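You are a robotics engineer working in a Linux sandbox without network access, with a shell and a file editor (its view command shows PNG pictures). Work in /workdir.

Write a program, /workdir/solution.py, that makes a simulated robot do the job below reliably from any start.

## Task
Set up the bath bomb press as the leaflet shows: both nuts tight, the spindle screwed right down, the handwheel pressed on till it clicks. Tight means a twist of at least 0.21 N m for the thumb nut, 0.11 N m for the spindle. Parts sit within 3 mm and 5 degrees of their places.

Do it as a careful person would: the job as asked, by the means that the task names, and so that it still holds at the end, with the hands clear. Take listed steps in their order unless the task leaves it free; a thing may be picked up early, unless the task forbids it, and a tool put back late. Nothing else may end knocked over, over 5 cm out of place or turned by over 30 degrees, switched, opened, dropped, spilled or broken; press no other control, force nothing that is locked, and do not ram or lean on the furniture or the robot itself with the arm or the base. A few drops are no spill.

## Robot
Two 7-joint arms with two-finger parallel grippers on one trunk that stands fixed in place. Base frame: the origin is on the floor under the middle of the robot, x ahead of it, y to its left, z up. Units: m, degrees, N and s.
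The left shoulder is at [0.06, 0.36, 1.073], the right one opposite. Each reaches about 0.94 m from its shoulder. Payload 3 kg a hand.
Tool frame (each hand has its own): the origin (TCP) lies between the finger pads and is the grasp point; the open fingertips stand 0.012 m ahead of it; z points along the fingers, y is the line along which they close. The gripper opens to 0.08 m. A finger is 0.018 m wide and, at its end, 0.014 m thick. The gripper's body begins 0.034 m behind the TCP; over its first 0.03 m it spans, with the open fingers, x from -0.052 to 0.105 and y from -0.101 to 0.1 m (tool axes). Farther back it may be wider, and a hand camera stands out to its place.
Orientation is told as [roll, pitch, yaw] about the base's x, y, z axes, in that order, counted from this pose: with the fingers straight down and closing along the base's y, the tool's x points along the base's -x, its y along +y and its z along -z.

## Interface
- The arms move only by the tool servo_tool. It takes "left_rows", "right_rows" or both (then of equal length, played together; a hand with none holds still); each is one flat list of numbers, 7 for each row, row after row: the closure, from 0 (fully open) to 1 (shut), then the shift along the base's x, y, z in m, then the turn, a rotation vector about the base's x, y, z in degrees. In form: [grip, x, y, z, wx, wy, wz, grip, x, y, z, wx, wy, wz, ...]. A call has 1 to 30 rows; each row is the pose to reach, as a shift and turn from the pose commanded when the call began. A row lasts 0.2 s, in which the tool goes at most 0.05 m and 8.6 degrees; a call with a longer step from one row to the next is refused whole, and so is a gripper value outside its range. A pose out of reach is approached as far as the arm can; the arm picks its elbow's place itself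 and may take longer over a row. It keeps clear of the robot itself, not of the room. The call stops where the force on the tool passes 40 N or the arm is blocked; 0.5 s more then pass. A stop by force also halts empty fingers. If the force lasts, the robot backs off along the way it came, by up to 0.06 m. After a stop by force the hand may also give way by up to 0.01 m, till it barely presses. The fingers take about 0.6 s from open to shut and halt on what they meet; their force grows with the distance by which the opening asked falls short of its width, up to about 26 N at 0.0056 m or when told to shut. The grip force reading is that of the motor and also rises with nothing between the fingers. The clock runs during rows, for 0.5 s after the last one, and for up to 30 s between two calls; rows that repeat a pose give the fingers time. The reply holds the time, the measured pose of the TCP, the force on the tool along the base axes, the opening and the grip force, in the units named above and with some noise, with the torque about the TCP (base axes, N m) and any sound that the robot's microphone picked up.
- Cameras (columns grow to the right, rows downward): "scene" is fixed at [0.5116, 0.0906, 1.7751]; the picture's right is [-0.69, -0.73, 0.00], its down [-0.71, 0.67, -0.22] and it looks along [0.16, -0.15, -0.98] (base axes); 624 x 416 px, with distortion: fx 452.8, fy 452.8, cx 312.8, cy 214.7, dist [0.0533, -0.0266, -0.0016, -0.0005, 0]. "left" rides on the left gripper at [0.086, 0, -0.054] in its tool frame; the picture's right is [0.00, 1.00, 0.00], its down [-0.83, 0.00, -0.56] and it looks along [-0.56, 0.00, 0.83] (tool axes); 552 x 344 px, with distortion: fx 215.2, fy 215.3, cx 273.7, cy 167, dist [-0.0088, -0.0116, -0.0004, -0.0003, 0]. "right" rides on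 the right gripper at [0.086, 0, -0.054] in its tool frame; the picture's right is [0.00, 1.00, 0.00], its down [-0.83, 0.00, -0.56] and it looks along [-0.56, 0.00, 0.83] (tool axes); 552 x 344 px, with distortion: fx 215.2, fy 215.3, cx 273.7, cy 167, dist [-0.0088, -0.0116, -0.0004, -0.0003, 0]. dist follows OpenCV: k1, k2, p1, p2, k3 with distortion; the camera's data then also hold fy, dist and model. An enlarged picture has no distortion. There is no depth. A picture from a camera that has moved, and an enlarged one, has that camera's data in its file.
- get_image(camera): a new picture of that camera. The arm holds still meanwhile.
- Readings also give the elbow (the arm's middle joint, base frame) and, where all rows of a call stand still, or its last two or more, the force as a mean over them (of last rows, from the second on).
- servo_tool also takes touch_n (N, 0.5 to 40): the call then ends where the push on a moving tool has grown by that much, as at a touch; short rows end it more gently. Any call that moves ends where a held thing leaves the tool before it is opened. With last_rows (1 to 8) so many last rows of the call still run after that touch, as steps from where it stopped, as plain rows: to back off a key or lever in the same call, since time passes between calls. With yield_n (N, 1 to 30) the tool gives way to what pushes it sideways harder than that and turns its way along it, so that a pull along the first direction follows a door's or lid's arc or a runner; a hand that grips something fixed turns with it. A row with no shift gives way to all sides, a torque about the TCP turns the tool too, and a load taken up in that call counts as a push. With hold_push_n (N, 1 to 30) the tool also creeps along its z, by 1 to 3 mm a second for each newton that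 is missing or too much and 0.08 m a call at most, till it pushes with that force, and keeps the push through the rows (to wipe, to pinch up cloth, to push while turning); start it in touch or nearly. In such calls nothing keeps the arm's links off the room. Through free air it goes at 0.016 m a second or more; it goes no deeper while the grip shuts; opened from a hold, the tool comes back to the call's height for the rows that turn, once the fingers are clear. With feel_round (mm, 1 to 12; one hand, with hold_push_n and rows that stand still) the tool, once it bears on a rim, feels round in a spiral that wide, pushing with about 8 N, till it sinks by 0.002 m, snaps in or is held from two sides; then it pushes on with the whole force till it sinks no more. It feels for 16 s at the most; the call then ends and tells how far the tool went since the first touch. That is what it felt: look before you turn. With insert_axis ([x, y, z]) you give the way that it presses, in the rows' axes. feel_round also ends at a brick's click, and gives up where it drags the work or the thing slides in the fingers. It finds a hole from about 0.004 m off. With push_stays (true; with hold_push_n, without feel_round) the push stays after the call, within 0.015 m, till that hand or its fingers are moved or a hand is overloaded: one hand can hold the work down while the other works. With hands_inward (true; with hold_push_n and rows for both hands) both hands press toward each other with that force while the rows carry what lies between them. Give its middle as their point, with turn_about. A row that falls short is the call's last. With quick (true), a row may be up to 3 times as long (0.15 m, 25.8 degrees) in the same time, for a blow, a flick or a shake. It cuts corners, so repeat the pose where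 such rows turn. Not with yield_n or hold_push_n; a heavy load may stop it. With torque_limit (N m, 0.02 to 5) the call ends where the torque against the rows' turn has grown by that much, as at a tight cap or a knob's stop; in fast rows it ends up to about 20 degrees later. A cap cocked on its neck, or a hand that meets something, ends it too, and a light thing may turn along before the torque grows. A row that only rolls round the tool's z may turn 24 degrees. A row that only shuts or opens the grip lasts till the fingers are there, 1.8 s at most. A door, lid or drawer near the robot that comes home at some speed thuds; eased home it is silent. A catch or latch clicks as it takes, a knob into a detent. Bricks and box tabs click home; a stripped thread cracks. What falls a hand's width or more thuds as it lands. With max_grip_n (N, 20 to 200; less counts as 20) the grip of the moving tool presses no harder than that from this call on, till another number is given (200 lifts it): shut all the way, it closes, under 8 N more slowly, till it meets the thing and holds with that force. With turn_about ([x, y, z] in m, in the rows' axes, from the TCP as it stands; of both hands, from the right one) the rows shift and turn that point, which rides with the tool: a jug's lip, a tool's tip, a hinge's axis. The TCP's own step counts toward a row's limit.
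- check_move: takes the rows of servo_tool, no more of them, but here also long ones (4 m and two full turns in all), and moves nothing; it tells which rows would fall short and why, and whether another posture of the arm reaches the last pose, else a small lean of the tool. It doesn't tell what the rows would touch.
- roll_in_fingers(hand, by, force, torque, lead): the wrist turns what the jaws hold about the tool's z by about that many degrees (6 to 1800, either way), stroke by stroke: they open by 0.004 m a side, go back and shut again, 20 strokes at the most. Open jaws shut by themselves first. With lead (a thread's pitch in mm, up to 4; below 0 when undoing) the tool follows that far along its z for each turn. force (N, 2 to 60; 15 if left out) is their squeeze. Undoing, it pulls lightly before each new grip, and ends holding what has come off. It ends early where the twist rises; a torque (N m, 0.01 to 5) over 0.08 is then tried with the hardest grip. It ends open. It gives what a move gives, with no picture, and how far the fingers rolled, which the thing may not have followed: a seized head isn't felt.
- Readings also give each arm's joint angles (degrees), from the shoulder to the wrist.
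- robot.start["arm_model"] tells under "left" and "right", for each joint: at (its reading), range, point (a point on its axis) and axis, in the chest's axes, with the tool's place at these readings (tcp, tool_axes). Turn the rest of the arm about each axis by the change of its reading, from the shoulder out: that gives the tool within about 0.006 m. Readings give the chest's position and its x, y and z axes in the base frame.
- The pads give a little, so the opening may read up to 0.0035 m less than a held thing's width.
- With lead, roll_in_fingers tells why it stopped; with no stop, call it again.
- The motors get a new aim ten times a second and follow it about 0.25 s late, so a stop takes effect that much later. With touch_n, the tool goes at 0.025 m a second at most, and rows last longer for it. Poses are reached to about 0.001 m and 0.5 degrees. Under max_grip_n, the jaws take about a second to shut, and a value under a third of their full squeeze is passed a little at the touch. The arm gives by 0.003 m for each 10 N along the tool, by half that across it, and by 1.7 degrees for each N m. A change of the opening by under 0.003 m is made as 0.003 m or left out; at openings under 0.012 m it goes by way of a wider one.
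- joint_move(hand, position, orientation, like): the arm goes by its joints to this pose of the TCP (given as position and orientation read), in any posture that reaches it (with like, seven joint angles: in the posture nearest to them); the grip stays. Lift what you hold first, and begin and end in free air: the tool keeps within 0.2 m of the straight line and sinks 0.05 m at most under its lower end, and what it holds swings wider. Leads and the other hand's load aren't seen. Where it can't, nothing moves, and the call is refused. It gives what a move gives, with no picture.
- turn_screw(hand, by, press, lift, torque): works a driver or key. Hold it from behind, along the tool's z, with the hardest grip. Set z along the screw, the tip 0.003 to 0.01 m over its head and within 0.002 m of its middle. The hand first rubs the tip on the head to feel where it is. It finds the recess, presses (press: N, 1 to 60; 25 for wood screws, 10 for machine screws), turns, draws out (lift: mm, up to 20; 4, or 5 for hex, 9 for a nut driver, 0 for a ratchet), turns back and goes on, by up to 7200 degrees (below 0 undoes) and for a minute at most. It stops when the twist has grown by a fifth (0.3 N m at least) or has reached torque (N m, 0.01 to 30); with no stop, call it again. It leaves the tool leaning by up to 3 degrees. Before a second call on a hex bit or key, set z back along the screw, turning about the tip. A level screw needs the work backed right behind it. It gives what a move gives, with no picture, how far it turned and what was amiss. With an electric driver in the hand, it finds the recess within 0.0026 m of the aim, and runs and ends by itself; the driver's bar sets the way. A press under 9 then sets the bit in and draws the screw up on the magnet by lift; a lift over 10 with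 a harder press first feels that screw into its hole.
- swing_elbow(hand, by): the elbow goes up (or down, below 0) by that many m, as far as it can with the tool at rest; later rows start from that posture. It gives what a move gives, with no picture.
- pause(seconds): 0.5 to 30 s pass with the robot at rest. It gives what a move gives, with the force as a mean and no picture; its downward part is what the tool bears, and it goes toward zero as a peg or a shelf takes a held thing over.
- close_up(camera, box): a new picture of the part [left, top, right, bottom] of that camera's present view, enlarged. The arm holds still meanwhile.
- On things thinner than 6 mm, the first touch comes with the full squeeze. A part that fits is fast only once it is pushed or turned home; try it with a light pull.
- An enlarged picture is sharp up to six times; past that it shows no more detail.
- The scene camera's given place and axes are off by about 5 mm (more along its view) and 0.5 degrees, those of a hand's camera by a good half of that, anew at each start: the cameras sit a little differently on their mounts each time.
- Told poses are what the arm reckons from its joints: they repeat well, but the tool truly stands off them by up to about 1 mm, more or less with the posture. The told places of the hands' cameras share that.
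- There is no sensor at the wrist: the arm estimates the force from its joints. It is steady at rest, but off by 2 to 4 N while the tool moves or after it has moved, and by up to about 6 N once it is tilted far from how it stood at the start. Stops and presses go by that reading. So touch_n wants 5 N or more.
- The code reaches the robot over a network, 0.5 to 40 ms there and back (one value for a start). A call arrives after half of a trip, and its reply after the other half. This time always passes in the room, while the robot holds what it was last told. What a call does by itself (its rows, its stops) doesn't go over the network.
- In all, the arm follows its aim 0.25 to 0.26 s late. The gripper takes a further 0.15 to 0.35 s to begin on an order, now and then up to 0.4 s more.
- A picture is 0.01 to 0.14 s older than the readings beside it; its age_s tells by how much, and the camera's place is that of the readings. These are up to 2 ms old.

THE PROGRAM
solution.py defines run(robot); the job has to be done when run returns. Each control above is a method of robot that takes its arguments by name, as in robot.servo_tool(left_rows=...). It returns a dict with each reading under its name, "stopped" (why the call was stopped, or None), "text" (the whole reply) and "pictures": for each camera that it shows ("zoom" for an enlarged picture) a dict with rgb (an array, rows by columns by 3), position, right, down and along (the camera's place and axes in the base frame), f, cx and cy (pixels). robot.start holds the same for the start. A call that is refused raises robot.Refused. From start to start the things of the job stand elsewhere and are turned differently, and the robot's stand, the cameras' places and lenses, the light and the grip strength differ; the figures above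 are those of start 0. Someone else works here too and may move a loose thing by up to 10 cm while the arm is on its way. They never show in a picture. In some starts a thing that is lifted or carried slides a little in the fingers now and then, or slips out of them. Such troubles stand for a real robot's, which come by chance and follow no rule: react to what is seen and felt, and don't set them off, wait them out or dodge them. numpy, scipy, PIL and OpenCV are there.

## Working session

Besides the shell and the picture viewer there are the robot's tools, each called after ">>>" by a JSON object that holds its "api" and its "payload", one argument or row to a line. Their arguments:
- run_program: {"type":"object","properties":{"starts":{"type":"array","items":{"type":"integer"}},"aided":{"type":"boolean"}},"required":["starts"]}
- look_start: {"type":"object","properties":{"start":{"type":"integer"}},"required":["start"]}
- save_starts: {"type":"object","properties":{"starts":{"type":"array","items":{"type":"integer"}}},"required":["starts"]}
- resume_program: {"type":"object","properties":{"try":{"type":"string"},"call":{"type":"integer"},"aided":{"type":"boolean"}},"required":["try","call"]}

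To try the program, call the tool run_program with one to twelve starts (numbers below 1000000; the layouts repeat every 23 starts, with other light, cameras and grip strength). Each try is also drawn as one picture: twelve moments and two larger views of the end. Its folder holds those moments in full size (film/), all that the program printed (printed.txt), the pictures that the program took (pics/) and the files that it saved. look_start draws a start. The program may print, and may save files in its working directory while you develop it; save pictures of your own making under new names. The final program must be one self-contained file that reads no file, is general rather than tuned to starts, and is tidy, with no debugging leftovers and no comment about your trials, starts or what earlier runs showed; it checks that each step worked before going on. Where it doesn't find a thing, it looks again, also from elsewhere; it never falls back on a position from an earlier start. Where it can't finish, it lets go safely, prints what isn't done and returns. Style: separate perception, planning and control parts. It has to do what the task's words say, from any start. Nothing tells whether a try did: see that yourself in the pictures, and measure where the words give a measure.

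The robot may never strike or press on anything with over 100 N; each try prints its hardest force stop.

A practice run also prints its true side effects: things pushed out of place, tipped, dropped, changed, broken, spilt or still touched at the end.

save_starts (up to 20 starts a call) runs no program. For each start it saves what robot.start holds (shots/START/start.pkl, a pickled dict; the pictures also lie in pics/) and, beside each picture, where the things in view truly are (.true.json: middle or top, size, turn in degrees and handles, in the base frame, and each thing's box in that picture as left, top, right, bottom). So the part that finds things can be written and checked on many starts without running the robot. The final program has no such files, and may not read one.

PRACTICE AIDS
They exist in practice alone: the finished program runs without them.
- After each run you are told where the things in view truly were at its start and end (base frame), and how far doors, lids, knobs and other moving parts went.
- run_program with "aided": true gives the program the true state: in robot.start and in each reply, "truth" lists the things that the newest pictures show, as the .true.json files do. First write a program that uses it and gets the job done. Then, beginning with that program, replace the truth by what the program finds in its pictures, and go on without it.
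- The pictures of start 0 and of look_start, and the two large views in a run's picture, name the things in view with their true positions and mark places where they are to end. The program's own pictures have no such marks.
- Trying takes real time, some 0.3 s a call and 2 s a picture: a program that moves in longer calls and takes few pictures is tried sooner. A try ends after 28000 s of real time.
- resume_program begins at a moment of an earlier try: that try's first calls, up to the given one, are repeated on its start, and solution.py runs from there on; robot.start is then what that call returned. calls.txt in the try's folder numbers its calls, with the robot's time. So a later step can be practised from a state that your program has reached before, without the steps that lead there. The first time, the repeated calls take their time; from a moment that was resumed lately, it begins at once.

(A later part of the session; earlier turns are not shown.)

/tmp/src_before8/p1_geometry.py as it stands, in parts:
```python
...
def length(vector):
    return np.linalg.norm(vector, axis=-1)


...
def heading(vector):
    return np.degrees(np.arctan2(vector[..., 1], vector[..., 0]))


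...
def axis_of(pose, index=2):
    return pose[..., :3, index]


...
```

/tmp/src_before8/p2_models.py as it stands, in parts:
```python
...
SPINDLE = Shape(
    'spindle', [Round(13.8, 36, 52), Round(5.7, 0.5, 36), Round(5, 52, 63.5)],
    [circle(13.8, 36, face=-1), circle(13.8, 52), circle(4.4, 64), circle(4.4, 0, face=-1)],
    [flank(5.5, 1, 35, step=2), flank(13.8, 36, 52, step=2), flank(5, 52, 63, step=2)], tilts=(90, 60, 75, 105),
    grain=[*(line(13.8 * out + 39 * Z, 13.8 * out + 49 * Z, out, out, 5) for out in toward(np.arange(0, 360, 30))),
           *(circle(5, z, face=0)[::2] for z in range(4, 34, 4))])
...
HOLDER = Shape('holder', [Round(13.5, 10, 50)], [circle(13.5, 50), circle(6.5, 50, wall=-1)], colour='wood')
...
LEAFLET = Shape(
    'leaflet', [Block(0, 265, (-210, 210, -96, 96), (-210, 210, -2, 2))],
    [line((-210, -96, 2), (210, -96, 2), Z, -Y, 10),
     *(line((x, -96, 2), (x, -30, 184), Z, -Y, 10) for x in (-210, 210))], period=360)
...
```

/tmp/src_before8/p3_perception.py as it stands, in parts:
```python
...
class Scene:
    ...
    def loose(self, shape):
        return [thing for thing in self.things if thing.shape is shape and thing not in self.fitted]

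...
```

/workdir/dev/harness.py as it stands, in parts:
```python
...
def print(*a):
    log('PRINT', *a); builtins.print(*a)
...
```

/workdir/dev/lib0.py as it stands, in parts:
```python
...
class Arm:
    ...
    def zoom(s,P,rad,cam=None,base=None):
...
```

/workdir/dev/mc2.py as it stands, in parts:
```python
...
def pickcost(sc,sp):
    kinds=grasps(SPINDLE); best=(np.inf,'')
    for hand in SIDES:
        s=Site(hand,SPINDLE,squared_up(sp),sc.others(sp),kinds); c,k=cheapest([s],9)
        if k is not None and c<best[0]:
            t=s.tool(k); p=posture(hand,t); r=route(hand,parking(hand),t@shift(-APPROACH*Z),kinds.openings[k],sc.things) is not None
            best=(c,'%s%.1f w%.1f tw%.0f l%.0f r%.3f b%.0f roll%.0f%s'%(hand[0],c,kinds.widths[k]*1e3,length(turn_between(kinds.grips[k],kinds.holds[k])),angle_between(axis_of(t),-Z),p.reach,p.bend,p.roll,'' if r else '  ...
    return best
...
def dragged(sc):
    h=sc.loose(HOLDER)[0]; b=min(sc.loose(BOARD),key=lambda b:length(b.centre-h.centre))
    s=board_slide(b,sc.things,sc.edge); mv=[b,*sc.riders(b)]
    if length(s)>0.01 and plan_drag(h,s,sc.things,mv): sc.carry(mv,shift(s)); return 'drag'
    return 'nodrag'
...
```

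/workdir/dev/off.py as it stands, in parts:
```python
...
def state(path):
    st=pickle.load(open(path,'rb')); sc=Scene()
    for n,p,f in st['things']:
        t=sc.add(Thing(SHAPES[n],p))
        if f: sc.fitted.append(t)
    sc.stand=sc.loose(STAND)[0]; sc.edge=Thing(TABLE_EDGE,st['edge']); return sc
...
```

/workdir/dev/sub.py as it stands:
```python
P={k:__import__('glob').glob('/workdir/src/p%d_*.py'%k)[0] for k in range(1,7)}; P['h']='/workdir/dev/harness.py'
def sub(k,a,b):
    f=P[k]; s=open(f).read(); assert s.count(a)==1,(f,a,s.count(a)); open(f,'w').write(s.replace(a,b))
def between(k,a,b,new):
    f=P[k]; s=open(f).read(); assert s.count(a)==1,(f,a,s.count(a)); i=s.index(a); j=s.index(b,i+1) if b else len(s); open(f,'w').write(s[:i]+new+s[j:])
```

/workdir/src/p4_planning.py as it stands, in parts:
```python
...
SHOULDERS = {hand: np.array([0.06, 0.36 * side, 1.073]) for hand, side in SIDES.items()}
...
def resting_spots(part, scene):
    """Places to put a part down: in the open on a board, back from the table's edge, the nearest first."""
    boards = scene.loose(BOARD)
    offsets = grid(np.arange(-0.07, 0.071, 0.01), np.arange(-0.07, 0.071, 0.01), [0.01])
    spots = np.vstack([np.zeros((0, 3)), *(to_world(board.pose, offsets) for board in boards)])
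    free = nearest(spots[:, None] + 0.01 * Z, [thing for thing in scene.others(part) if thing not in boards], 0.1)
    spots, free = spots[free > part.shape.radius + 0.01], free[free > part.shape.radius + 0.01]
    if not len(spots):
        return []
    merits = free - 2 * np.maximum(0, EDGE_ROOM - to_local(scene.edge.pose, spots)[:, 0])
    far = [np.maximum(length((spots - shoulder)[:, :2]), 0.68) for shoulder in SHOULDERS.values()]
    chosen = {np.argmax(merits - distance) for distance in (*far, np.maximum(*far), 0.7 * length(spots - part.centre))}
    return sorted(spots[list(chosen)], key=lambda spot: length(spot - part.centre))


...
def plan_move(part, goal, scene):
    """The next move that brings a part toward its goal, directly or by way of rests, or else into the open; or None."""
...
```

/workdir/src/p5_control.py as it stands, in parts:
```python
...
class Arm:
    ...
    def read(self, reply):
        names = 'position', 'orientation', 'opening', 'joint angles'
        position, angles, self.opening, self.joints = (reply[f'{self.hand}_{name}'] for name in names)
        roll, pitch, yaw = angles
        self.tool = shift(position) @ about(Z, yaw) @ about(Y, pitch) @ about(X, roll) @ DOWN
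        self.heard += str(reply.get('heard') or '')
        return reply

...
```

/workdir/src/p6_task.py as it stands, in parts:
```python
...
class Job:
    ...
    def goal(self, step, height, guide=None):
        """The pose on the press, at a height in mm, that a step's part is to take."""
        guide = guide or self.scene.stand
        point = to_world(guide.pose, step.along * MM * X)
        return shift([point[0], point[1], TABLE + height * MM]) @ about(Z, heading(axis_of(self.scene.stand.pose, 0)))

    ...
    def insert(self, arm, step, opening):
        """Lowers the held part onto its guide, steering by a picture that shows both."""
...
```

```bash
cd /workdir && ls runs/047_start47 | head -30; ls runs/047_start47/film; cat /tmp/why.py; cat dev/off.py; cat dev/mc2.py
```

```text
calls.txt
cases.pkl
film
film.png
log.txt
o001_grown.jpg
o002_grown.jpg
o003_grown.jpg
o004_grown.jpg
o005_grown.jpg
o006_findstand.jpg
o007_grown.jpg
o008_grown.jpg
o009_grown.jpg
o010_grown.jpg
o011_grown.jpg
o012_findboard.jpg
o013_grown.jpg
o014_grown.jpg
o015_grown.jpg
o016_grown.jpg
o017_findboard.jpg
o018_grown.jpg
o019_grown.jpg
o020_grown.jpg
o021_grown.jpg
o022_grown.jpg
o023_findleaflet.jpg
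o024_survey.jpg
o025_grown.jpg
00_0s.png
01_39s.png
02_61s.png
03_109s.png
04_162s.png
05_208s.png
06_286s.png
07_358s.png
08_493s.png
09_737s.png
10_847s.png
11_975s.png
import sys; sys.argv=sys.argv[:1]
exec(open('/workdir/dev/mc2.py').read())
for l in open('/tmp/fails.txt'):
    k,rel,yaw=re.match(r'FAIL (\d+) \[(.*?)\] (-?\d+)',l).groups(); sc,sp=scene_with(int(k),np.array(rel.split(),float),int(yaw)); dragged(sc)
    print(l.strip(),sp.centre,'stand',sc.stand.centre[:2],'%.0f'%heading(axis_of(sc.stand.pose,0))); full=sc.things
    for name,drop in (('press',sc.press),('leaflet',sc.loose(LEAFLET)),('holder',sc.loose(HOLDER)),('all',[t for t in full if t is not sp])):
        sc.things=[t for t in full if t not in drop]; print('    without',name,pickcost(sc,sp)[1])
import sys,pickle,time,os
os.environ['OMP_NUM_THREADS']='1';os.environ['OPENBLAS_NUM_THREADS']='1'
import glob
for f in sorted(glob.glob('/workdir/src/p[1-4]_*.py')): exec(compile(open(f).read(),f,'exec'))
cv2.setNumThreads(1)
from PIL import Image
np.set_printoptions(precision=4,suppress=True,linewidth=200)
def load(path):
    D=pickle.load(open(path,'rb'));T=None
    if isinstance(D,tuple): D,T=D
    cams={'left':Camera(),'right':Camera()};V=[]
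    for d in D:
        tool=shift(d['p']);tool[:3,:3]=d['R'];v=View(d['pic'],cams[d['hand']],tool,d.get('open',0.08));v.tag=d['tag'];v.hand=d['hand'];V.append(v)
    return V,cams,T
def draw(view,things,scale=1):
    im=cv2.resize(view.rgb,None,fx=scale,fy=scale,interpolation=cv2.INTER_CUBIC)
    for t in things:
        s=view.sight(t,[o for o in things if o is not t],0.8*MM)
        if s is None: continue
        for u,w in zip((view.project(s.points)[0]+.5)*scale-.5,s.strengths): cv2.circle(im,tuple((u*16).round().astype(int)),12,(0,255,0) if w>.5 else (255,0,0),-1,cv2.LINE_AA,4)
    return im
def sheet(ims,cols,out='/tmp/m.png'):
    ims=list(ims)
    while len(ims)%cols: ims.append(ims[0]*0)
    Image.fromarray(np.vstack([np.hstack(ims[k:k+cols]) for k in range(0,len(ims),cols)])).save(out)
NAMES={'stand':'stand','cup':'cup','sleeve':'sleeve','plunger':'plunger','crossbar':'crossbar','thumb nut':'nut','spindle':'spindle','handwheel':'handwheel','board':'board','leaflet':'leaflet'}
def err(thing,T):
    c=[t for t in T if t['name'].split()[-1]==NAMES[thing.shape.name]]
    t=min(c,key=lambda t:length(np.array(t['centre'])-thing.centre));d=(thing.centre-t['centre'])*1000
    if thing.shape in(BOARD,LEAFLET): return 'd%.0f y%.1f'%(length(d[:2]),(heading(axis_of(thing.pose,0))-t['yaw']+45)%90-45)
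    return 'd%.1f t%.0f'%(length(d),angle_between(axis_of(thing.pose),Z)-t['tilt'])
SHAPES={s.name:s for s in list(globals().values()) if isinstance(s,Shape)}
def restore(k):
    V,cams,T=load('/workdir/runs/010_start%d/data.pkl'%k);K,C=pickle.load(open('/tmp/k%d.pkl'%k,'rb'))
    for h in C: cams[h].mount,cams[h].grey=C[h]
    return V,cams,T,[Thing(SHAPES[n],p) for n,p in K]
def state(path):
    st=pickle.load(open(path,'rb')); sc=Scene()
    for n,p,f in st['things']:
        t=sc.add(Thing(SHAPES[n],p))
        if f: sc.fitted.append(t)
    sc.stand=sc.loose(STAND)[0]; sc.edge=Thing(TABLE_EDGE,st['edge']); return sc
def goal(sc,along,h):
    p=to_world(sc.stand.pose,along*MM*X); return shift([p[0],p[1],TABLE+h*MM])@about(Z,heading(axis_of(sc.stand.pose,0)))
import json
def cases(run):
    d='/workdir/runs/'+run; C=pickle.load(open(d+'/cases.pkl','rb'))
    J=[(f,json.load(open(f))) for f in sorted(glob.glob(d+'/pics/*zoom.json'))]
    pos=np.array([j['position'] for f,j in J]); foc=np.array([j['f'] for f,j in J]); cx=np.array([[j['cx'],j['cy']] for f,j in J])
    def view(m):
        k=(length(pos-origin(m['told']))*1e4+abs(foc-m['focal'])+length(cx-m['middle'])).argmin(); f,j=J[k]
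        cam=Camera(); cam.mount,cam.grey=m['mount'],m['grey']
        v=View(dict(j,rgb=np.array(Image.open(f[:-4]+'png').convert('RGB'))),cam,m['tool'],m['opening']); v.told=m['told']; return v
    for c in C: c['V']=lambda c=c:[view(m) for m in c['views']]; c['K']=[Thing(SHAPES[n],p) for n,p in c['known']]; c['S']=SHAPES[c['shape']]
    return C
import sys; A=sys.argv[1:]; sys.argv=sys.argv[:1]
exec(open('/workdir/dev/mc.py').read())
def pickcost(sc,sp):
    kinds=grasps(SPINDLE); best=(np.inf,'')
    for hand in SIDES:
        s=Site(hand,SPINDLE,squared_up(sp),sc.others(sp),kinds); c,k=cheapest([s],9)
        if k is not None and c<best[0]:
            t=s.tool(k); p=posture(hand,t); r=route(hand,parking(hand),t@shift(-APPROACH*Z),kinds.openings[k],sc.things) is not None
            best=(c,'%s%.1f w%.1f tw%.0f l%.0f r%.3f b%.0f roll%.0f%s'%(hand[0],c,kinds.widths[k]*1e3,length(turn_between(kinds.grips[k],kinds.holds[k])),angle_between(axis_of(t),-Z),p.reach,p.bend,p.roll,'' if r else ' NOROUTE'))
    return best
def far(n,seed):
    rng=np.random.default_rng(seed)
    while n:
        k=rng.choice(sorted(fs)); rel=(rng.uniform(0.045,0.10)*toward(rng.uniform(-65,85))[:2]).round(3); yaw=round(rng.uniform(-180,180))
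        sc,sp=scene_with(k,rel,yaw)
        if sc and length((sp.centre-SHOULDERS['right'])[:2])<0.89: n-=1; yield k,rel,yaw,sc,sp
def dragged(sc):
    h=sc.loose(HOLDER)[0]; b=min(sc.loose(BOARD),key=lambda b:length(b.centre-h.centre))
    s=board_slide(b,sc.things,sc.edge); mv=[b,*sc.riders(b)]
    if length(s)>0.01 and plan_drag(h,s,sc.things,mv): sc.carry(mv,shift(s)); return 'drag'
    return 'nodrag'
if A:
  for k,rel,yaw,sc,sp in far(int(A[0]),int(A[1])):
    d=length((sp.centre-SHOULDERS['right'])[:2]); rad=(yaw-heading(sp.centre-SHOULDERS['right'])+180)%360-180
    lf=nearest(to_world(sp.pose,SPINDLE.skin),sc.loose(LEAFLET),0.1)
    sl=stand_slide(sc.stand,[t for t in sc.things if t not in sc.fitted],sc.edge,'right'); sc.carry(sc.press,shift(sl))
    c,txt=pickcost(sc,sp); out='%s '%(sl[:2]*1e3).round()+(txt or 'none')
    if c>3: out+=' | '+dragged(sc); c,txt=pickcost(sc,sp); out+=' | '+(txt or 'none')
    print('ok  ' if np.isfinite(c) and 'NOR' not in txt else 'FAIL',k,rel,yaw,'d %.3f rad %.0f leaf %.3f'%(d,rad,lf),out,flush=True)
```

```bash
cd /workdir && python -c "
from PIL import Image
import numpy as np
a=Image.open('runs/047_start47/film/09_737s.png').convert('RGB'); print(a.size)
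import glob
f=glob.glob('runs/047_start47/o316*')[0]; b=Image.open(f).convert('RGB'); print(b.size)
w=max(a.width,b.width); m=Image.new('RGB',(w,a.height+b.height)); m.paste(a,(0,0)); m.paste(b,(0,a.height)); m.save('/tmp/m.png')"; cat dev/mc.py
```

```text
(640, 400)
(1104, 344)
exec(open('/workdir/dev/off.py').read())
import re
fs={}
for f in sorted(glob.glob('/workdir/runs/0*/state_6.pkl')): fs[int(re.search(r'start(\d+)',f).group(1))]=f
def scene_with(k,rel,yaw):
    sc=state(fs[k])
    for s in sc.loose(SPINDLE): sc.forget(s)
    h=sc.loose(HOLDER)[0]; c=np.array([*(h.centre[:2]+rel),TABLE])
    pose=shift(c)@grounded(SPINDLE,(about(Z,yaw)@about(Y,90))[None])[0]
    drum=to_world(pose,np.array([0,0,0.044]))
    pose=shift((floor_under(drum[None],sc.things)[0]-TABLE)*Z)@pose
    sp=Thing(SPINDLE,pose)
    if nearest(to_world(pose,SPINDLE.skin),sc.things,0.01)<-0.3*MM: return None,None
    return sc,sc.add(sp)
def sim(sc,sp,verbose=False):
    home=None; out=[]
    for _ in range(5):
        m=plan_move(sp,goal(sc,0,130),sc)
        out.append('none' if m is None else '%s%.1f w%.0f l%.0f%s'%(m.hand[0],m.cost,m.width*1e3,angle_between(axis_of(m.pick),-Z),'F' if m.final else ''))
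        awkward=m is None or m.cost>3.5 and not m.final
        h=sc.loose(HOLDER)[0]; b=min(sc.loose(BOARD),key=lambda b:length(b.centre-h.centre))
        if awkward and home is None:
            s=board_slide(b,sc.things,sc.edge); mv=[b,*sc.riders(b)]
            if length(s)>0.01 and plan_drag(h,s,sc.things,mv):
                home=1; sc.carry(mv,shift(s)); out.append('drag%s'%(s[:2]*1e3).round()); continue
            out.append('nodrag%s'%(s[:2]*1e3).round())
        if m is None: return False,out
        if route(m.hand,parking(m.hand),m.pick@shift(-APPROACH*Z),m.opening,sc.things) is None: return False,out+['noroute']
        if m.final: return True,out
        sp.pose=m.target
    return False,out
def sample(n,seed):
    rng=np.random.default_rng(seed)
    while n:
        k=rng.choice(sorted(fs)); rel=rng.uniform(0.03,0.085)*toward(rng.uniform(-180,180) if rng.random()<.35 else rng.uniform(-60,75))[:2]; yaw=rng.uniform(-180,180)
        rel=rel.round(3); yaw=round(yaw)
        sc,sp=scene_with(k,rel,yaw)
        if sc: n-=1; yield k,rel,yaw,sc,sp
if __name__=='__main__' and len(sys.argv)>1:
    good=0;N=int(sys.argv[1])
    for k,rel,yaw,sc,sp in sample(N,int(sys.argv[2])):
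        d=length((sp.centre-SHOULDERS['right'])[:2]); z=sp.centre[2]; t=time.time()
        ok,out=sim(sc,sp); good+=ok
        print('ok  ' if ok else 'FAIL',k,rel,yaw,'d %.3f z %.3f'%(d,z),' | '.join(out),'%.0fs'%(time.time()-t),flush=True)
    print(good,'of',N)
```

View /tmp/m.png

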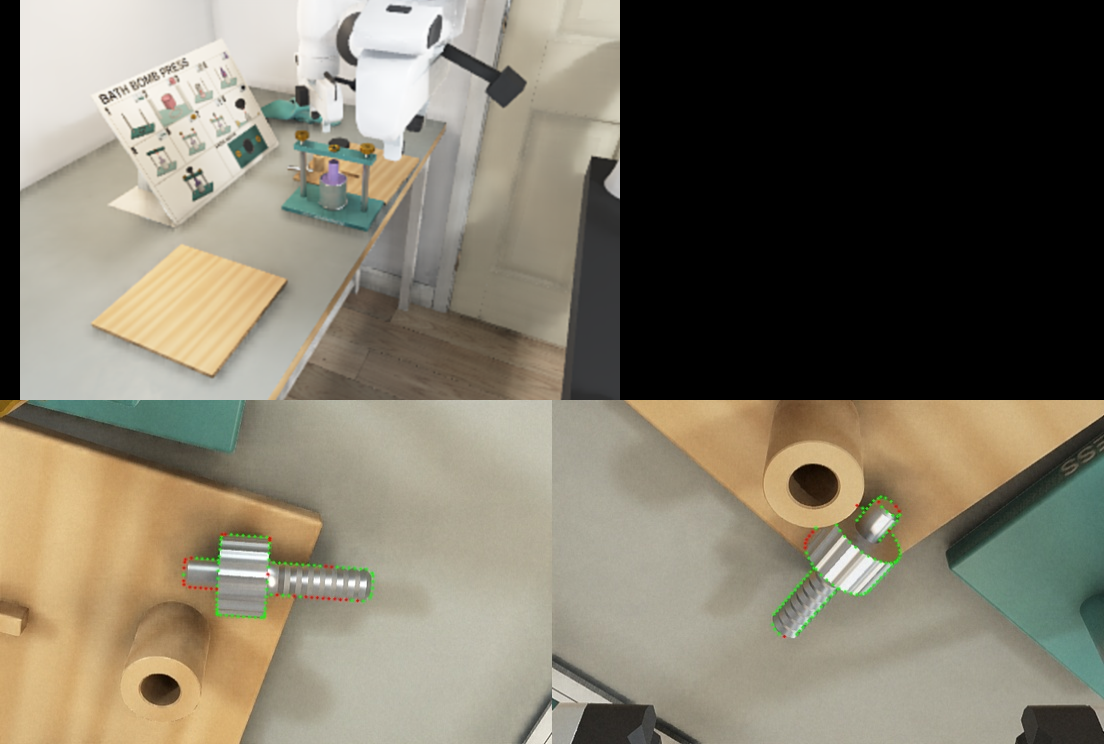

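```bash
cd /workdir && cat > /tmp/w47.py <<'E'
import sys; sys.argv=sys.argv[:1]
exec(open('/workdir/dev/mc2.py').read())
sc=state('/workdir/runs/047_start47/state_6.pkl'); sp=sc.loose(SPINDLE)[0]
for t in sc.things: print(t.shape.name,t.centre,'%.0f'%heading(axis_of(t.pose,0)))
print('axis',axis_of(sp.pose),heading(axis_of(sp.pose)))
def why():
    full=sc.things
    print(sp.centre, pickcost(sc,sp))
    for name,drop in (('press',sc.press),('leaflet',sc.loose(LEAFLET)),('holder',sc.loose(HOLDER)),('all',[t for t in full if t is not sp])):
        sc.things=[t for t in full if t not in drop]; print('    without',name,pickcost(sc,sp)[1])
    sc.things=full
    t=time.time(); m=plan_move(sp,goal(sc,0,130),sc); print('move',m and (m.cost,m.hand,m.final),time.time()-t)
    print('spots',resting_spots(sp,sc))
why(); print(dragged(sc)); why()
E
python /tmp/w47.py; grep -v "in grown" runs/047_start47/log.txt | grep -n -i "spindle\|stand\|slide" | head -20
```

```text
stand [0.6634 0.0071 0.8216] 1
board [ 0.7576 -0.1744  0.7448] -90
board [0.758  0.3757 0.7448] -90
leaflet [1.0203 0.0056 0.8725] -91
wall [ 0.4486 -0.578   1.14  ] 0
holder [ 0.8379 -0.12    0.7697] -90
rails [ 0.7576 -0.1744  0.7548] -90
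handwheel [ 0.838  -0.2297  0.7619] -158
spindle [ 0.8696 -0.0934  0.763 ] 165
cup [0.6639 0.0066 0.7692] -126
sleeve [0.6643 0.0068 0.7882] -29
plunger [0.6626 0.0074 0.8228] 151
crossbar [0.6624 0.0056 0.8827] -179
thumb nut [0.5912 0.0041 0.9014] -81
thumb nut [0.7352 0.0088 0.9014] 106
axis [-0.9758 -0.2185  0.0097] -167.37751191045572
[ 0.8696 -0.0934  0.763 ] (np.float64(2.4344123615178352), 'r2.4 w31.5 tw0 l22 r0.696 b32 roll-26')
    without press r2.2 w31.5 tw0 l21 r0.696 b33 roll-20
    without leaflet r2.4 w31.5 tw0 l22 r0.696 b32 roll-26
    without holder r1.5 w31.5 tw0 l28 r0.686 b24 roll-132
    without all r0.5 w27.6 tw0 l22 r0.697 b31 roll9
move (np.float64(3.6208726748350966), 'right', False) 19.025729417800903
spots [array([ 0.6876, -0.1044,  0.7497]), array([0.7181, 0.4457, 0.7498])]
drag
[ 0.7896 -0.0934  0.763 ] (np.float64(1.1975193171065985), 'r1.2 w11.0 tw20 l7 r0.686 b46 roll26')
    without press r0.7 w31.5 tw0 l1 r0.686 b54 roll-15
    without leaflet r1.2 w11.0 tw20 l7 r0.686 b46 roll26
    without holder r0.8 w31.5 tw0 l5 r0.684 b53 roll25
    without all r0.0 w27.6 tw0 l7 r0.663 b40 roll9
move None 26.672121047973633
spots [array([0.7879, 0.3056, 0.7498]), array([0.7079, 0.3057, 0.7498]), array([0.7181, 0.4457, 0.7498])]
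1:   24/  18 #25    find  stand [0.7436 0.1517 0.8219] t0 ERR [ 3.6 -0.3 -0.1] t0 e0.62 c0.66 n2790 o6
8:   93/  67 #72    refine in survey stand [0.7409 0.1527 0.8219] t0 ERR [ 0.9  0.7 -0.1] t0 by [-2.7  1.   0. ] e0.57 c0.69 n471 o24 [array([ 1.54,  0.73,  0.45,  0.29, -0.28, -0.08]), array([-0.58,  0.76, -7.64,  0.03, -0.04, -0.16])]
19:   93/  90 #72    find  spindle [ 0.8696 -0.0934  0.763 ] t89 ERR [-0.4 -1.4 -1. ] t90 e0.63 c1.00 n277 o102
21:   93/  90 #72   stand_slide [-0.075 -0.145  0.   ]
22:  120/ 102 #77    refit True stand [0.7413 0.1532 0.8218] t0 ERR [ 1.3  1.2 -0.2] t0 e0.78 c0.93 n211 o108
25:  148/ 121 #92    refit True stand [0.6634 0.0071 0.8216] t0 ERR [ 0.4  1.1 -0.4] t0 e0.74 c0.75 n875 o124
26:  148/ 121 #92   find_stand fitted 0
27:  148/ 122 #92   stand_slide [0. 0. 0.]
34:  181/ 147 #107    refine in measure_grip stand [0.6643 0.0067 0.8215] t0 ERR [ 1.3  0.7 -0.5] t0 by [ 0.9 -0.5 -0.1] e0.85 c0.48 n130 o133 
64:  332/ 254 #196    refine in measure_grip stand [0.6632 0.006  0.8216] t0 ERR [ 0.2 -0.  -0.4] t0 by [-0.2 -1.2 -0. ] e0.64 c0.58 n154 o193 
74:  385/ 301 #231    refine in measure_grip stand [0.6641 0.0071 0.8217] t0 ERR [ 1.1  1.1 -0.3] t0 by [ 0.7 -0.1  0. ] e0.81 c1.00 n71 o212 
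75:  395/ 310 #236    refine in steadied stand [0.6641 0.0071 0.8217] t0 ERR [ 1.1  1.1 -0.3] t0 by [-0. -0.  0.] e0.40 c1.00 n80 o213 [array([ 0.57, -0.41, -1.14, -0.04,  0.05,  0.12])]
86:  469/ 357 #287    refine in measure_grip stand [0.6643 0.0063 0.8217] t0 ERR [ 1.3  0.3 -0.3] t0 by [ 1.  -0.8  0. ] e0.72 c1.00 n29 o234 
87:  483/ 371 #301    refine in steadied stand [0.6643 0.0063 0.8217] t0 ERR [ 1.3  0.3 -0.3] t0 by [ 0. -0. -0.] e0.49 c1.00 n80 o235 [array([-1.02, -1.4 , -1.9 , -0.02,  0.1 ,  0.02])]
93:  514/ 396 #322    find  spindle [ 0.868  -0.0789  0.7645] t88 ERR [1.  1.1 0.5] t90 e0.63 c1.00 n233 o258
94:  514/ 400 #322   plan spindle None
98:  598/ 460 #381    find  spindle [ 0.7895 -0.0805  0.7639] t91 ERR [ 0.5  0.5 -0.1] t90 e0.67 c1.00 n228 o288
99:  598/ 488 #381   plan spindle None
100:  598/ 488 #381 PRINT Trouble: there is no way to take the spindle.
101:  640/ 510 #390    refit True stand [0.6636 0.0066 0.8217] t0 ERR [-0.4  0.6 -0.3] t0 e0.81 c0.73 n463 o304
```

```bash
cd /workdir && python - <<'E'
import sys; sys.path.insert(0,'dev')
from sub import *
sub(4,"""    far = [np.maximum(length((spots - shoulder)[:, :2]), 0.68) for shoulder in SHOULDERS.values()]
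""","""    far = [np.interp(length((spots - shoulder)[:, :2]), (0.68, 0.8, 1.3), (0, 0.12, 3))
           for shoulder in SHOULDERS.values()]
""")
E
sed -i 's/^why(); print(dragged/sp.pose=shift([-0.001,0.014,0])@sp.pose\nwhy(); print(dragged/' /tmp/w47.py; python /tmp/w47.py | tail -16; nproc
```

```text
axis [-0.9758 -0.2185  0.0097] -167.37751191045572
[ 0.8686 -0.0794  0.763 ] (inf, '')
    without press r2.5 w31.5 tw0 l21 r0.700 b34 roll-18
    without leaflet 
    without holder r4.4 w27.6 tw0 l18 r0.713 b46 roll-0
    without all r0.6 w27.6 tw0 l22 r0.699 b31 roll4
move None 1.8018436431884766
spots [array([ 0.6876, -0.1044,  0.7497]), array([0.7181, 0.4457, 0.7498])]
drag
[ 0.7886 -0.0794  0.763 ] (np.float64(1.1966389503470611), 'r1.2 w64.0 tw0 l5 r0.699 b58 roll-86')
    without press r0.8 w31.5 tw0 l1 r0.690 b55 roll-14
    without leaflet r1.2 w64.0 tw0 l5 r0.699 b58 roll-86
    without holder r0.9 w64.0 tw0 l5 r0.699 b58 roll-86
    without all r0.0 w27.6 tw0 l7 r0.667 b41 roll10
move (np.float64(1.7988550162293093), 'right', False) 29.34011745452881
spots [array([ 0.6076, -0.1044,  0.7497]), array([0.7879, 0.3056, 0.7498]), array([0.7181, 0.4457, 0.7498])]
2
```

```bash
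cd /workdir && for r in 24 31 54; do echo == $r; grep -i "ELBOW\|leant\|PRINT\|DONE" runs/047_start$r/log.txt | cut -c1-200; done
```

```text
== 24
  104/  96 #80 DONE s
  192/ 149 #116 DONE 0
  241/ 188 #143 DONE 1
  294/ 225 #173 DONE 2
  346/ 261 #203 DONE 3
  400/ 305 #236 DONE 4
  483/ 365 #296 DONE 5
  564/ 425 #351 DONE 6
  724/ 563 #442 DONE 7
  813/ 635 #503 DONE 8
  842/ 652 #524 PRINT The press is set up.
== 31
   68/  51 #58   ELBOW [-0.059, -0.3879, 1.376] [0.42, -0.3598, 1.13] [8.4, -36.5, -7.1, 144.1, -4.1, 71.8, 3.8]
  100/  93 #77 DONE s
  152/ 122 #97 DONE 0
  194/ 153 #123 DONE 1
  238/ 185 #149 DONE 2
  293/ 224 #182 DONE 3
  348/ 267 #217 DONE 4
  425/ 324 #266 DONE 5
  494/ 373 #312 DONE 6
  642/ 502 #403 DONE 7
  739/ 586 #464 DONE 8
  756/ 597 #477 PRINT The press is set up.
== 54
   85/  78 #71 DONE s
  133/ 108 #91 DONE 0
  211/ 163 #140 DONE 1
  339/ 250 #219   ELBOW [0.0182, -0.3871, 1.396] [0.4622, -0.2403, 1.0908] [22.9, -23.2, -5.9, 139.6, -2.4, 63.8, 27.7]
  341/ 251 #221   ELBOW [-0.0419, -0.405, 1.3799] [0.4301, -0.3299, 1.1204] [16.2, -34.2, -10.2, 143.7, -5.5, 70.1, 11.6]
  461/ 336 #300 DONE 2
  659/ 474 #443 DONE 3
  718/ 529 #480 DONE 4
  790/ 587 #528 DONE 5
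  858/ 639 #574 DONE 6
 1008/ 766 #666 DONE 7
 1096/ 849 #723 DONE 8
 1116/ 862 #738 PRINT The press is set up.
```

```bash
cd /workdir && grep -v "in grown" runs/047_start54/log.txt | awk '/DONE 0/,/DONE 3/' | cut -c1-220; cat src/p5_*.py
```

```text
  133/ 108 #91 DONE 0
  143/ 114 #97    find cup None  o108
  155/ 120 #105    find cup None  o109
  167/ 128 #112    find  cup [0.6314 0.2723 0.7652] t1 ERR [ 0.4  0.3 -0.8] t0 e0.75 c0.80 n528 o115
  177/ 134 #119    find  cup [0.631  0.2722 0.7651] t1 ERR [ 0.   0.2 -0.9] t0 e0.84 c0.91 n346 o122
  177/ 135 #119   plan cup left cost 0.2 lean 1 w51/61 final True
  182/ 138 #122    refine in pick cup [0.6311 0.2722 0.7651] t1 ERR [ 0.1  0.2 -0.9] t0 by [ 0. -0.  0.] e0.81 c0.81 n172 o123 
  187/ 141 #124     take p [0.6303 0.2721 0.777 ] lean 0.5 open 0.0498 bottom 9.6
  196/ 150 #128     creep touched False p [0.6739 0.0096 0.8017] lean 0.5 open 0.0498 bottom 34.3 short [-0.4 -0.6  0.7]
  196/ 151 #129    refine in measure_grip stand [0.674  0.0089 0.8218] t0 ERR [-0.  -0.1 -0.2] t0 by [-0.2  0.1 -0.1] e0.82 c0.85 n141 o124 
  196/ 151 #129    gauge cup [0.6746 0.0089 0.7898] t2 ERR [ 0.6 -0.1 -1.2] t1 e0.77 c0.81 n172 slid [-0.4 -0.3  0. ] [ 0.   2.1 -0. ] o129
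  201/ 156 #133      . servo_tool {'touch_n': 8} stopped in row 7 (left hand): force changed by as much as was asked; cp now lies on the row's line, as far along as the tool got
  201/ 156 #133     creep touched True p [0.6739 0.0091 0.7809] lean 2.0 open 0.0496 bottom 13.5 short [-0.9  0.8 -2.5]
  211/ 163 #140    refit True cup [0.6744 0.0096 0.7692] t0 ERR [ 0.4  0.6 -0.8] t0 e0.87 c0.86 n300 o135
  211/ 163 #140   sits True [ 0.7953 -0.3488  0.1628]
  211/ 163 #140 DONE 1
  220/ 168 #146    find sleeve None e0.47 c1.00 n341 o142
  229/ 177 #153    find sleeve None e0.39 c1.00 n494 o148
  245/ 189 #161    find  sleeve [ 0.5149 -0.0448  0.7684] t89 ERR [-314.1 -496.8  -10.6] t0 e0.53 c1.00 n372 o154
  261/ 198 #168    find sleeve None e0.37 c1.00 n320 o161
  277/ 209 #178    find sleeve None e0.41 c1.00 n585 o167
  288/ 218 #184    find sleeve None e0.32 c1.00 n360 o173
  311/ 233 #202    find sleeve None e0.43 c1.00 n413 o179
  328/ 245 #214    find sleeve None e0.41 c1.00 n418 o185
  339/ 250 #219   ELBOW [0.0182, -0.3871, 1.396] [0.4622, -0.2403, 1.0908] [22.9, -23.2, -5.9, 139.6, -2.4, 63.8, 27.7]
  341/ 251 #221   ELBOW [-0.0419, -0.405, 1.3799] [0.4301, -0.3299, 1.1204] [16.2, -34.2, -10.2, 143.7, -5.5, 70.1, 11.6]
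  356/ 263 #231    find sleeve None e0.31 c1.00 n548 o191
  386/ 281 #251    find sleeve None e0.31 c1.00 n542 o197
  413/ 298 #271    find  sleeve [0.8291 0.4523 0.7782] t1 ERR [ 0.1  0.3 -0.8] t0 e0.73 c1.00 n609 o203
  423/ 305 #276    find  sleeve [0.829  0.4525 0.7784] t0 ERR [-0.   0.5 -0.6] t0 e0.80 c1.00 n398 o210
  423/ 305 #276   plan sleeve left cost 0.2 lean 0 w59/69 final True
  428/ 308 #280    refine in pick sleeve [0.829  0.4525 0.7782] t0 ERR [-0.   0.5 -0.8] t0 by [ 0.   0.1 -0.2] e0.83 c1.00 n197 o211 
  434/ 312 #282     take p [0.8288 0.4519 0.7964] lean 0.5 open 0.0591 bottom 9.7
  445/ 323 #288    refine in measure_grip cup [0.6738 0.0096 0.7691] t0 ERR [-0.2  0.6 -0.9] t0 by [-0.7  0.  -0. ] e0.70 c0.60 n68 o212 
  445/ 323 #288    gauge sleeve [0.6745 0.0098 0.8287] t0 ERR [ 0.5 -0.2 -1.3] t0 e0.86 c1.00 n197 slid [-0.1 -0.5  0.1] [ 0.2  0.4 -0. ] o217
  450/ 328 #292     creep touched False p [0.6738 0.0099 0.8063] lean 0.4 open 0.0591 bottom 19.5 short [-0.2 -0.3 -2.5]
  461/ 336 #300    refit True sleeve [0.6743 0.0103 0.788 ] t0 ERR [ 0.3  0.3 -1. ] t0 e0.84 c1.00 n398 o223
  461/ 336 #300   sits True [ 1.4224 -0.5234  0.2497]
  461/ 336 #300 DONE 2
  470/ 341 #306    find plunger None  o224
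  483/ 349 #313    find plunger None  o225
  495/ 358 #320    find plunger None e0.33 c0.87 n340 o231
  523/ 374 #344    find plunger None  o232
  549/ 391 #365    find plunger None e0.29 c0.33 n130 o238
  570/ 404 #384    find plunger None  o239
  585/ 416 #397    find plunger None e0.27 c0.35 n493 o245
  607/ 432 #412    find  plunger [0.8802 0.2747 0.7816] t14 ERR [ 0.2  0.7 -0.4] t15 e0.71 c0.98 n525 o251
  615/ 438 #417    find  plunger [0.8799 0.2745 0.7814] t15 ERR [-0.1  0.5 -0.6] t15 e0.75 c1.00 n347 o258
  615/ 439 #417   plan plunger left cost 2.1 lean 31 w22/32 final True
  623/ 444 #422    refine in pick plunger [0.88   0.2744 0.7814] t15 ERR [-0.   0.4 -0.6] t15 by [ 0.  -0.1 -0.1] e0.75 c1.00 n155 o259 
  627/ 447 #424     take p [0.8834 0.2738 0.8094] lean 31.0 open 0.0211 bottom 6.3
  635/ 455 #427   JM [29.1, 32.11576780805325, 0, 98.8, 26.0, 40.4, -99.6] [6.9, 36.4, 17.5, 96.8, 47.9, 48.4, -111.2]
  636/ 456 #429    refine in measure_grip sleeve [0.6741 0.0098 0.788 ] t0 ERR [ 0.1 -0.2 -1. ] t0 by [-0.1 -0.5 -0. ] e0.76 c1.00 n114 o260 
  636/ 456 #429    gauge plunger [0.6732 0.0098 0.8681] t1 ERR [ 0.2 -1.2 -0.9] t0 e0.75 c0.99 n144 slid [-0.3 -0.3  1.2] [ 0.1  0.7 -0.1] o265
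  642/ 463 #433     creep touched False p [0.6749 0.0146 0.8506] lean 45.6 open 0.0211 bottom 45.8 short [-0.1  0.4 -2.8]
  659/ 474 #443    refit True plunger [0.6745 0.0106 0.8223] t0 ERR [ 0.5 -0.4 -0.7] t0 e0.78 c0.99 n259 o271
  659/ 474 #443   sits True [1.5117 0.0397 0.3997]
  659/ 474 #443 DONE 3
# ======================================================================================
# Control
# ======================================================================================

ROWS_PER_CALL = 24
ELBOW_ROOM, ELBOW_DRIFT_PER_ROW, ELBOW_DRIFT_PER_DEGREE = 0.095, 0.01, 0.004
FREE_PACE, CARRYING_PACE = 0.035, 0.022
TOUCH = 9


class Trouble(Exception):
    """Something went otherwise than planned; the step has to be looked at afresh."""


class Arm:
    """One arm with its gripper and camera. held is the part in its fingers, in the tool frame."""

    def __init__(self, robot, hand):
        self.robot, self.hand, self.camera = robot, hand, Camera()
        self.closure, self.held_width, self.heard = 0.0, 0.0, ''
        self.held = self.dropped = None
        self.wall = NEAREST_WALL
        self.read(robot.start)
        picture = robot.start['pictures'][hand]
        self.lens = View(picture, Camera(), self.tool, self.opening)
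        self.mount = relative(self.tool, self.lens.told)

    def read(self, reply):
        names = 'position', 'orientation', 'opening', 'joint angles'
        position, angles, self.opening, self.joints = (reply[f'{self.hand}_{name}'] for name in names)
        roll, pitch, yaw = angles
        self.tool = shift(position) @ about(Z, yaw) @ about(Y, pitch) @ about(X, roll) @ DOWN
        self.heard += str(reply.get('heard') or '')
        return reply

    @property
    def part(self):
        """The held part in the base frame."""
        return Thing(self.held.shape, self.tool @ self.held.pose)

    @property
    def empty(self):
        return self.opening < self.held_width - max(4 * MM, 0.3 * self.held_width)

    @property
    def parked(self):
        return length(origin(self.tool) - origin(parking(self.hand))) < 0.02

    def play(self, tools, **options):
        """Runs through these tool poses; tells why the robot stopped, if it did."""
        for first in range(0, len(tools), ROWS_PER_CALL):
            rows = [float(value) for tool in tools[first:first + ROWS_PER_CALL]
                    for value in (self.closure, *(origin(tool) - origin(self.tool)), *turn_between(self.tool, tool))]
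            stopped = self.read(self.robot.servo_tool(**{f'{self.hand}_rows': rows}, **options))['stopped']
            if self.held and ('left the tool' in (stopped or '') or self.empty):
                self.dropped, self.held = self.part, None
                raise Trouble(f'the {self.dropped.shape.name} slipped out of the fingers')
            if stopped:
                return stopped
        return None

    def raise_elbow(self, tolerance=2):
        """Brings the elbow back into the upright plane through the shoulder and the wrist, in free air."""
        base, lean, twist, *rest = self.joints
        if abs(twist) > tolerance:
            angles = Rotation.from_matrix((self.tool @ DOWN)[:3, :3]).as_euler('xyz', degrees=True)
            like = [base + twist, float(lean * np.cos(np.radians(twist))), 0, *rest]
            with contextlib.suppress(self.robot.Refused):
                self.read(self.robot.joint_move(
                    hand=self.hand, position=origin(self.tool).tolist(), orientation=angles.tolist(), like=like))

    def sweep(self, tools):
        """Runs through poses where nothing should be in the way; backs off if something is."""
        start, stopped = self.tool, self.play(tools)
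        if stopped:
            self.play(leg(self.hand, self.tool, start, 0.01, 3)[:4])
            raise Trouble(f'the {self.hand} arm stopped: {stopped}')

    def follow(self, tools):
        """Sweeps through these poses, and makes up what it falls short of the last one."""
        goal = tools[-1]
        self.sweep(tools)
        if length(origin(goal) - origin(self.tool)) > 5 * MM:
            self.sweep(leg(self.hand, self.tool, goal, 0.01))
        if length(origin(goal) - origin(self.tool)) > 8 * MM:
            raise Trouble(f'the {self.hand} arm fell short of its aim')

    def cruise(self, tools):
        """Follows poses through free air; the nearer the elbow comes to the wall, the sooner it is set right."""
        while len(tools):
            gaps = posture(self.hand, tools).spine[:, -1, 1] - self.wall - ELBOW_ROOM
            drifts = ELBOW_DRIFT_PER_DEGREE * abs(self.joints[2]) + ELBOW_DRIFT_PER_ROW * np.arange(len(tools))
            count = max(3, np.cumprod(gaps > drifts).sum())
            self.follow(tools[:count])
            self.raise_elbow(2 if gaps.min() < 0.08 else 12)
            tools = tools[count:]

    def creep(self, goal, touch=TOUCH):
        """Goes slowly toward a pose, slowest at the end; tells whether it touched something."""
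        tools = leg(self.hand, self.tool, goal, 2 * MM, 1)
        return bool(self.play(np.concatenate([tools[1:-6:2], tools[-6:]]), touch_n=touch))

    def settle(self, goal):
        """Goes to a pose close by, and corrects what it misses."""
        for _ in range(3):
            if length(origin(goal) - origin(self.tool)) < 0.25 * MM and length(turn_between(self.tool, goal)) < 0.3:
                return
            self.follow(leg(self.hand, self.tool, goal, 6 * MM, 3))

    def nudge(self, vector, step=0.01):
        self.follow(leg(self.hand, self.tool, shift(vector) @ self.tool, step))

    def travel(self, goal, things):
        """Goes up, across and down to a pose, feeling its way where the room gets tight."""
        corners = route(self.hand, self.tool, goal, self.opening, things, self.held)
        if corners is None:
            raise Trouble(f'there is no clear path for the {self.hand} arm')
        pace = CARRYING_PACE if self.held else FREE_PACE
        self.cruise(np.concatenate([leg(self.hand, a, b, pace) for a, b in zip([self.tool, *corners], corners[:-1])]))
        if length(origin(goal) - origin(self.tool)) > 2 * MM:
            descent = leg(self.hand, self.tool, goal, 0.015)
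            clear = np.cumprod(np.min(room(self.hand, descent, self.opening, things, 0.02, self.held), 0) > 0.015).sum()
            if clear:
                self.follow(descent[:clear])
            if clear < len(descent) and self.creep(goal):
                raise Trouble(f'the {self.hand} hand met something on its way down')

    def set_opening(self, opening):
        self.closure = float(np.clip(1 - opening / FULL_OPENING, 0, 1))
        if abs(opening - self.opening) > MM:
            self.play([self.tool] * 3)

    def take(self, part, width):
        self.set_opening(0)
        if not 0.55 * width - MM < self.opening < width + 5 * MM:
            raise Trouble(f'the fingers missed the {part.shape.name}')
        self.held, self.held_width = Thing(part.shape, relative(self.tool, part.pose)), self.opening

    def release(self, opening):
        self.held = None
        self.set_opening(opening)

    def push_down(self, force, **options):
        self.play([self.tool] * 15, hold_push_n=force, insert_axis=[0, 0, -1], **options)

    def screw(self, degrees, lead, torque):
        """Turns what is in the fingers and unwinds the wrist; tells whether the torque was met, and the turn made."""
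        wrist = self.joints[-1]
        reply = self.read(self.robot.roll_in_fingers(hand=self.hand, by=degrees, force=15, torque=torque, lead=lead))
        self.closure = float(np.clip(1 - self.opening / FULL_OPENING, 0, 1))
        if self.opening < 0.01:
            raise Trouble('the fingers lost their hold while turning')
        self.sweep(self.tool @ about(Z, SIDES[self.hand] * spaced(0, self.joints[-1] - wrist, 8)))
        return 'torque' in (reply['stopped'] or ''), abs(reply.get('fingers rolled') or 0)

    def look(self, point=None, radius=1.0):
        """An enlarged picture of the room round a point, or of all that the camera sees."""
        size = np.array(self.lens.rgb.shape[1::-1], float)
        self.lens.told = self.tool @ self.mount
        middle, half = size / 2, size / 2 - 1
        if point is not None:
            middle = self.lens.project(point)[0]
            half = half * np.clip(radius * self.lens.scale(point) / half[1], 0.18, 1)
        middle = np.clip(middle, half, size - half)
        box = [int(value) for value in (*(middle - half), *(middle + half))]
        picture = self.robot.close_up(camera=self.hand, box=box)['pictures']['zoom']
        return View(picture, self.camera, self.tool, self.opening)
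```

```bash
cd /workdir && awk '/DONE 0/{exit}1' runs/047_start54/log.txt | cut -c1-200 | head -50; python -c "
from PIL import Image
import glob
fs=sorted(glob.glob('runs/047_start54/pics/*zoom.png'))[:6]
ims=[Image.open(f).convert('RGB') for f in fs]; w,h=ims[0].size
m=Image.new('RGB',(w*3,h*2))
for k,i in enumerate(ims): m.paste(i,(k%3*w,k//3*h))
m.save('/tmp/m.png')"
```

```text
   26/  19 #27    refine in grown stand [0.7488 0.087  0.8222] t0 ERR [ 0.8 -1.   0.2] t0 by [-0.7 -0.5 -0. ] e0.49 c0.71 n472 o1 
   26/  19 #27    refine in grown stand [0.7521 0.0856 0.8222] t0 ERR [ 4.1 -2.4  0.2] t0 by [ 1.3  1.4 -0.1] e0.26 c0.58 n473 o2 
   26/  20 #27    refine in grown stand [ 0.9626 -0.41    0.8223] t0 ERR [ 214.6 -498.     0.3] t0 by [2.8 2.3 0. ] e0.18 c0.69 n367 o3 
   26/  20 #27    refine in grown stand [0.7446 0.0825 0.8222] t0 ERR [-3.4 -5.5  0.2] t0 by [-1.1 -0.8 -0.1] e0.39 c0.41 n457 o4 
   26/  20 #27    refine in grown stand [ 0.996  -0.4525  0.8223] t0 ERR [ 248.  -540.5    0.3] t0 by [-4.9  6.   0. ] e0.12 c0.53 n371 o5 
   26/  20 #27    find  stand [0.7488 0.087  0.8222] t0 ERR [ 0.8 -1.   0.2] t0 e0.58 c0.66 n2780 o6
   26/  23 #27    refine in grown board [ 0.7618 -0.1916  0.7449] t0 ERR [ -5.2  -2.6 -20.1] t0 by [-0.1 -1.  -0.1] e0.71 c0.63 n118 o7 
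   26/  23 #27    refine in grown board [ 0.7672 -0.1951  0.7449] t0 ERR [  0.2  -6.1 -20.1] t0 by [-0.7  1.2 -0.1] e0.40 c0.62 n118 o8 
   26/  23 #27    refine in grown board [0.7398 0.3652 0.745 ] t0 ERR [-27.2 554.2 -20. ] t0 by [ 0.6 -0.5 -0. ] e0.40 c0.59 n111 o9 
   26/  23 #27    refine in grown board [0.7445 0.3713 0.7449] t0 ERR [-22.5 560.3 -20.1] t0 by [ 1.1  2.6 -0.1] e0.18 c0.66 n110 o10 
   26/  24 #27    refine in grown board [ 0.8513 -0.1649  0.7449] t0 ERR [ 84.3  24.1 -20.1] t0 by [ 0.9  1.4 -0.1] e0.41 c0.38 n118 o11 
   26/  24 #27    find  board [ 0.7618 -0.1916  0.7449] t0 ERR [ -5.2  -2.6 -20.1] t0 e0.56 c0.61 n708 o12
   26/  26 #27    refine in grown board [0.7398 0.3652 0.745 ] t0 ERR [-27.2 554.2 -20. ] t0 by [-0.8 -0.2 -0. ] e0.40 c0.59 n111 o13 
   26/  26 #27    refine in grown board [0.7951 0.375  0.745 ] t0 ERR [ 28.1 564.  -20. ] t0 by [ 3.1  1.6 -0. ] e0.26 c0.58 n118 o14 
   26/  26 #27    refine in grown board [0.7365 0.3676 0.745 ] t0 ERR [-30.5 556.6 -20. ] t0 by [-0.3  0.8 -0. ] e0.49 c0.66 n109 o15 
   26/  27 #27    refine in grown board [0.8111 0.3724 0.745 ] t0 ERR [ 44.1 561.4 -20. ] t0 by [ 2.6 -1.2 -0. ] e0.26 c0.58 n118 o16 
   26/  27 #27    refine in grown board [0.6738 0.3663 0.745 ] t0 ERR [-93.2 555.3 -20. ] t0 by [-0.4  0.3 -0. ] e0.33 c0.58 n94 o17 
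   26/  27 #27    find board None e0.49 c0.60 n654 o18
   26/  28 #27    refine in grown leaflet [1.0383 0.1917 0.8725] t0 by [-1.5  0.6 -0. ] e0.42 c1.00 n81 o19 
   26/  29 #27    refine in grown leaflet [1.1886 0.2071 0.8725] t0 by [0.9 0.1 0. ] e0.41 c1.00 n72 o20 
   26/  29 #27    refine in grown leaflet [1.0534 0.0827 0.8725] t0 by [3.6 2.3 0. ] e0.40 c1.00 n80 o21 
   26/  29 #27    refine in grown leaflet [1.035  0.32   0.8725] t0 by [0.9 0.8 0. ] e0.35 c1.00 n71 o22 
   26/  29 #27    refine in grown leaflet [1.1899 0.3033 0.8725] t0 by [ 0.9  0.3 -0. ] e0.44 c1.00 n72 o23 
   26/  29 #27    find leaflet None e0.50 c1.00 n427 o24
   26/  29 #27    edge [0.5488 0.     0.74  ] -1.0
   26/  29 #27    wall [ 0.5397 -0.5239  0.74  ]
   85/  65 #71    refine in survey stand [0.7479 0.0877 0.822 ] t0 ERR [-0.1 -0.3  0. ] t0 by [-0.9  0.7 -0.2] e0.73 c0.76 n469 o25 [array([ 2.47, -2.92, -4.15,  0.03, -0.13,  0.18]), array([-0.17,  4
   85/  65 #71    refine in grown board [ 0.7618 -0.1897  0.7448] t0 ERR [ -5.2  -0.7 -20.2] t0 by [ 0.1  1.9 -0.1] e0.51 c0.57 n118 o26 
   85/  65 #71    refine in grown board [ 0.7674 -0.188   0.7447] t0 ERR [  0.4   1.  -20.3] t0 by [-2.4  3.6 -0.2] e0.63 c0.65 n118 o27 
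   85/  65 #71    refine in grown board [ 0.7548 -0.1918  0.7448] t0 ERR [-12.2  -2.8 -20.2] t0 by [ 1.1 -0.3 -0.1] e0.41 c0.64 n118 o28 
   85/  65 #71    refine in grown board [ 0.7674 -0.188   0.7447] t0 ERR [  0.4   1.  -20.3] t0 by [ 5.6 -4.4 -0.2] e0.63 c0.65 n118 o29 
   85/  65 #71    refine in grown board [ 0.7618 -0.1897  0.7448] t0 ERR [ -5.2  -0.7 -20.2] t0 by [ 0.1  9.9 -0.1] e0.51 c0.57 n118 o30 
   85/  65 #71    refine in grown board [ 0.7632 -0.1903  0.7448] t0 ERR [ -3.8  -1.3 -20.2] t0 by [ 1.4  1.3 -0. ] e0.33 c0.49 n118 o31 
   85/  65 #71    refine in grown board [ 0.7645 -0.1946  0.7448] t0 ERR [ -2.5  -5.6 -20.2] t0 by [-5.3 -3.  -0.1] e0.43 c0.65 n118 o32 
   85/  65 #71    refine in grown board [ 0.7568 -0.1922  0.7449] t0 ERR [-10.2  -3.2 -20.1] t0 by [ 3.1 -0.7  0. ] e0.36 c0.43 n118 o33 
   85/  65 #71    refine in grown board [ 0.7612 -0.1842  0.7448] t0 ERR [ -5.8   4.8 -20.2] t0 by [-0.5 -0.6 -0.1] e0.36 c0.59 n118 o34 
   85/  65 #71    refine in grown board [ 0.7645 -0.1946  0.7448] t0 ERR [ -2.5  -5.6 -20.2] t0 by [ 2.7  5.  -0.1] e0.43 c0.65 n118 o35 
   85/  65 #71    refit True board [ 0.7674 -0.188   0.7447] t0 ERR [  0.4   1.  -20.3] t0 e0.75 c0.58 n348 o36
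   85/  65 #71    refine in grown holder [ 0.8278 -0.1121  0.7697] t0 by [-0.  -0.1 -0. ] e0.76 c0.90 n51 o37 
   85/  65 #71    refine in grown holder [ 0.8278 -0.1121  0.7697] t0 by [-3.  -0.1 -0. ] e0.76 c0.90 n51 o38 
   85/  65 #71    refine in grown holder [ 0.8278 -0.1121  0.7697] t0 by [ 3.  -0.1 -0. ] e0.76 c0.90 n51 o39 
   85/  65 #71    refine in grown holder [ 0.8278 -0.1121  0.7697] t0 by [-0.  -3.1 -0. ] e0.76 c0.90 n51 o40 
   85/  65 #71    refine in grown holder [ 0.8278 -0.1121  0.7697] t0 by [-0.   2.9 -0. ] e0.76 c0.90 n51 o41 
   85/  65 #71    refit True holder [ 0.8278 -0.1121  0.7697] t0 e0.76 c0.81 n153 o42
   85/  65 #71    find cup None  o43
   85/  65 #71    find plunger None  o44
   85/  66 #71    refine in grown crossbar [ 0.7676 -0.1879  0.7672] t1 ERR [ 0.6  1.1 -0.8] t0 by [ 0.5  0.5 -0.2] e0.81 c0.62 n210 o45 
   85/  66 #71    refine in grown crossbar [0.7424 0.046  0.7622] t8 ERR [-24.6 235.   -5.8] t0 by [-1.2 -4.1  2.9] e0.25 c0.95 n155 o46 
   85/  66 #71    refine in grown crossbar [ 0.7453 -0.1154  0.7672] t2 ERR [-21.7  73.6  -0.8] t0 by [-0.9  4.4  0.4] e0.36 c0.37 n205 o47 
   85/  66 #71    refine in grown crossbar [ 0.79   -0.2604  0.7675] t1 ERR [ 23.  -71.4  -0.5] t0 by [ 2.8 -4.1 -1.8] e0.47 c0.62 n211 o48 
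```

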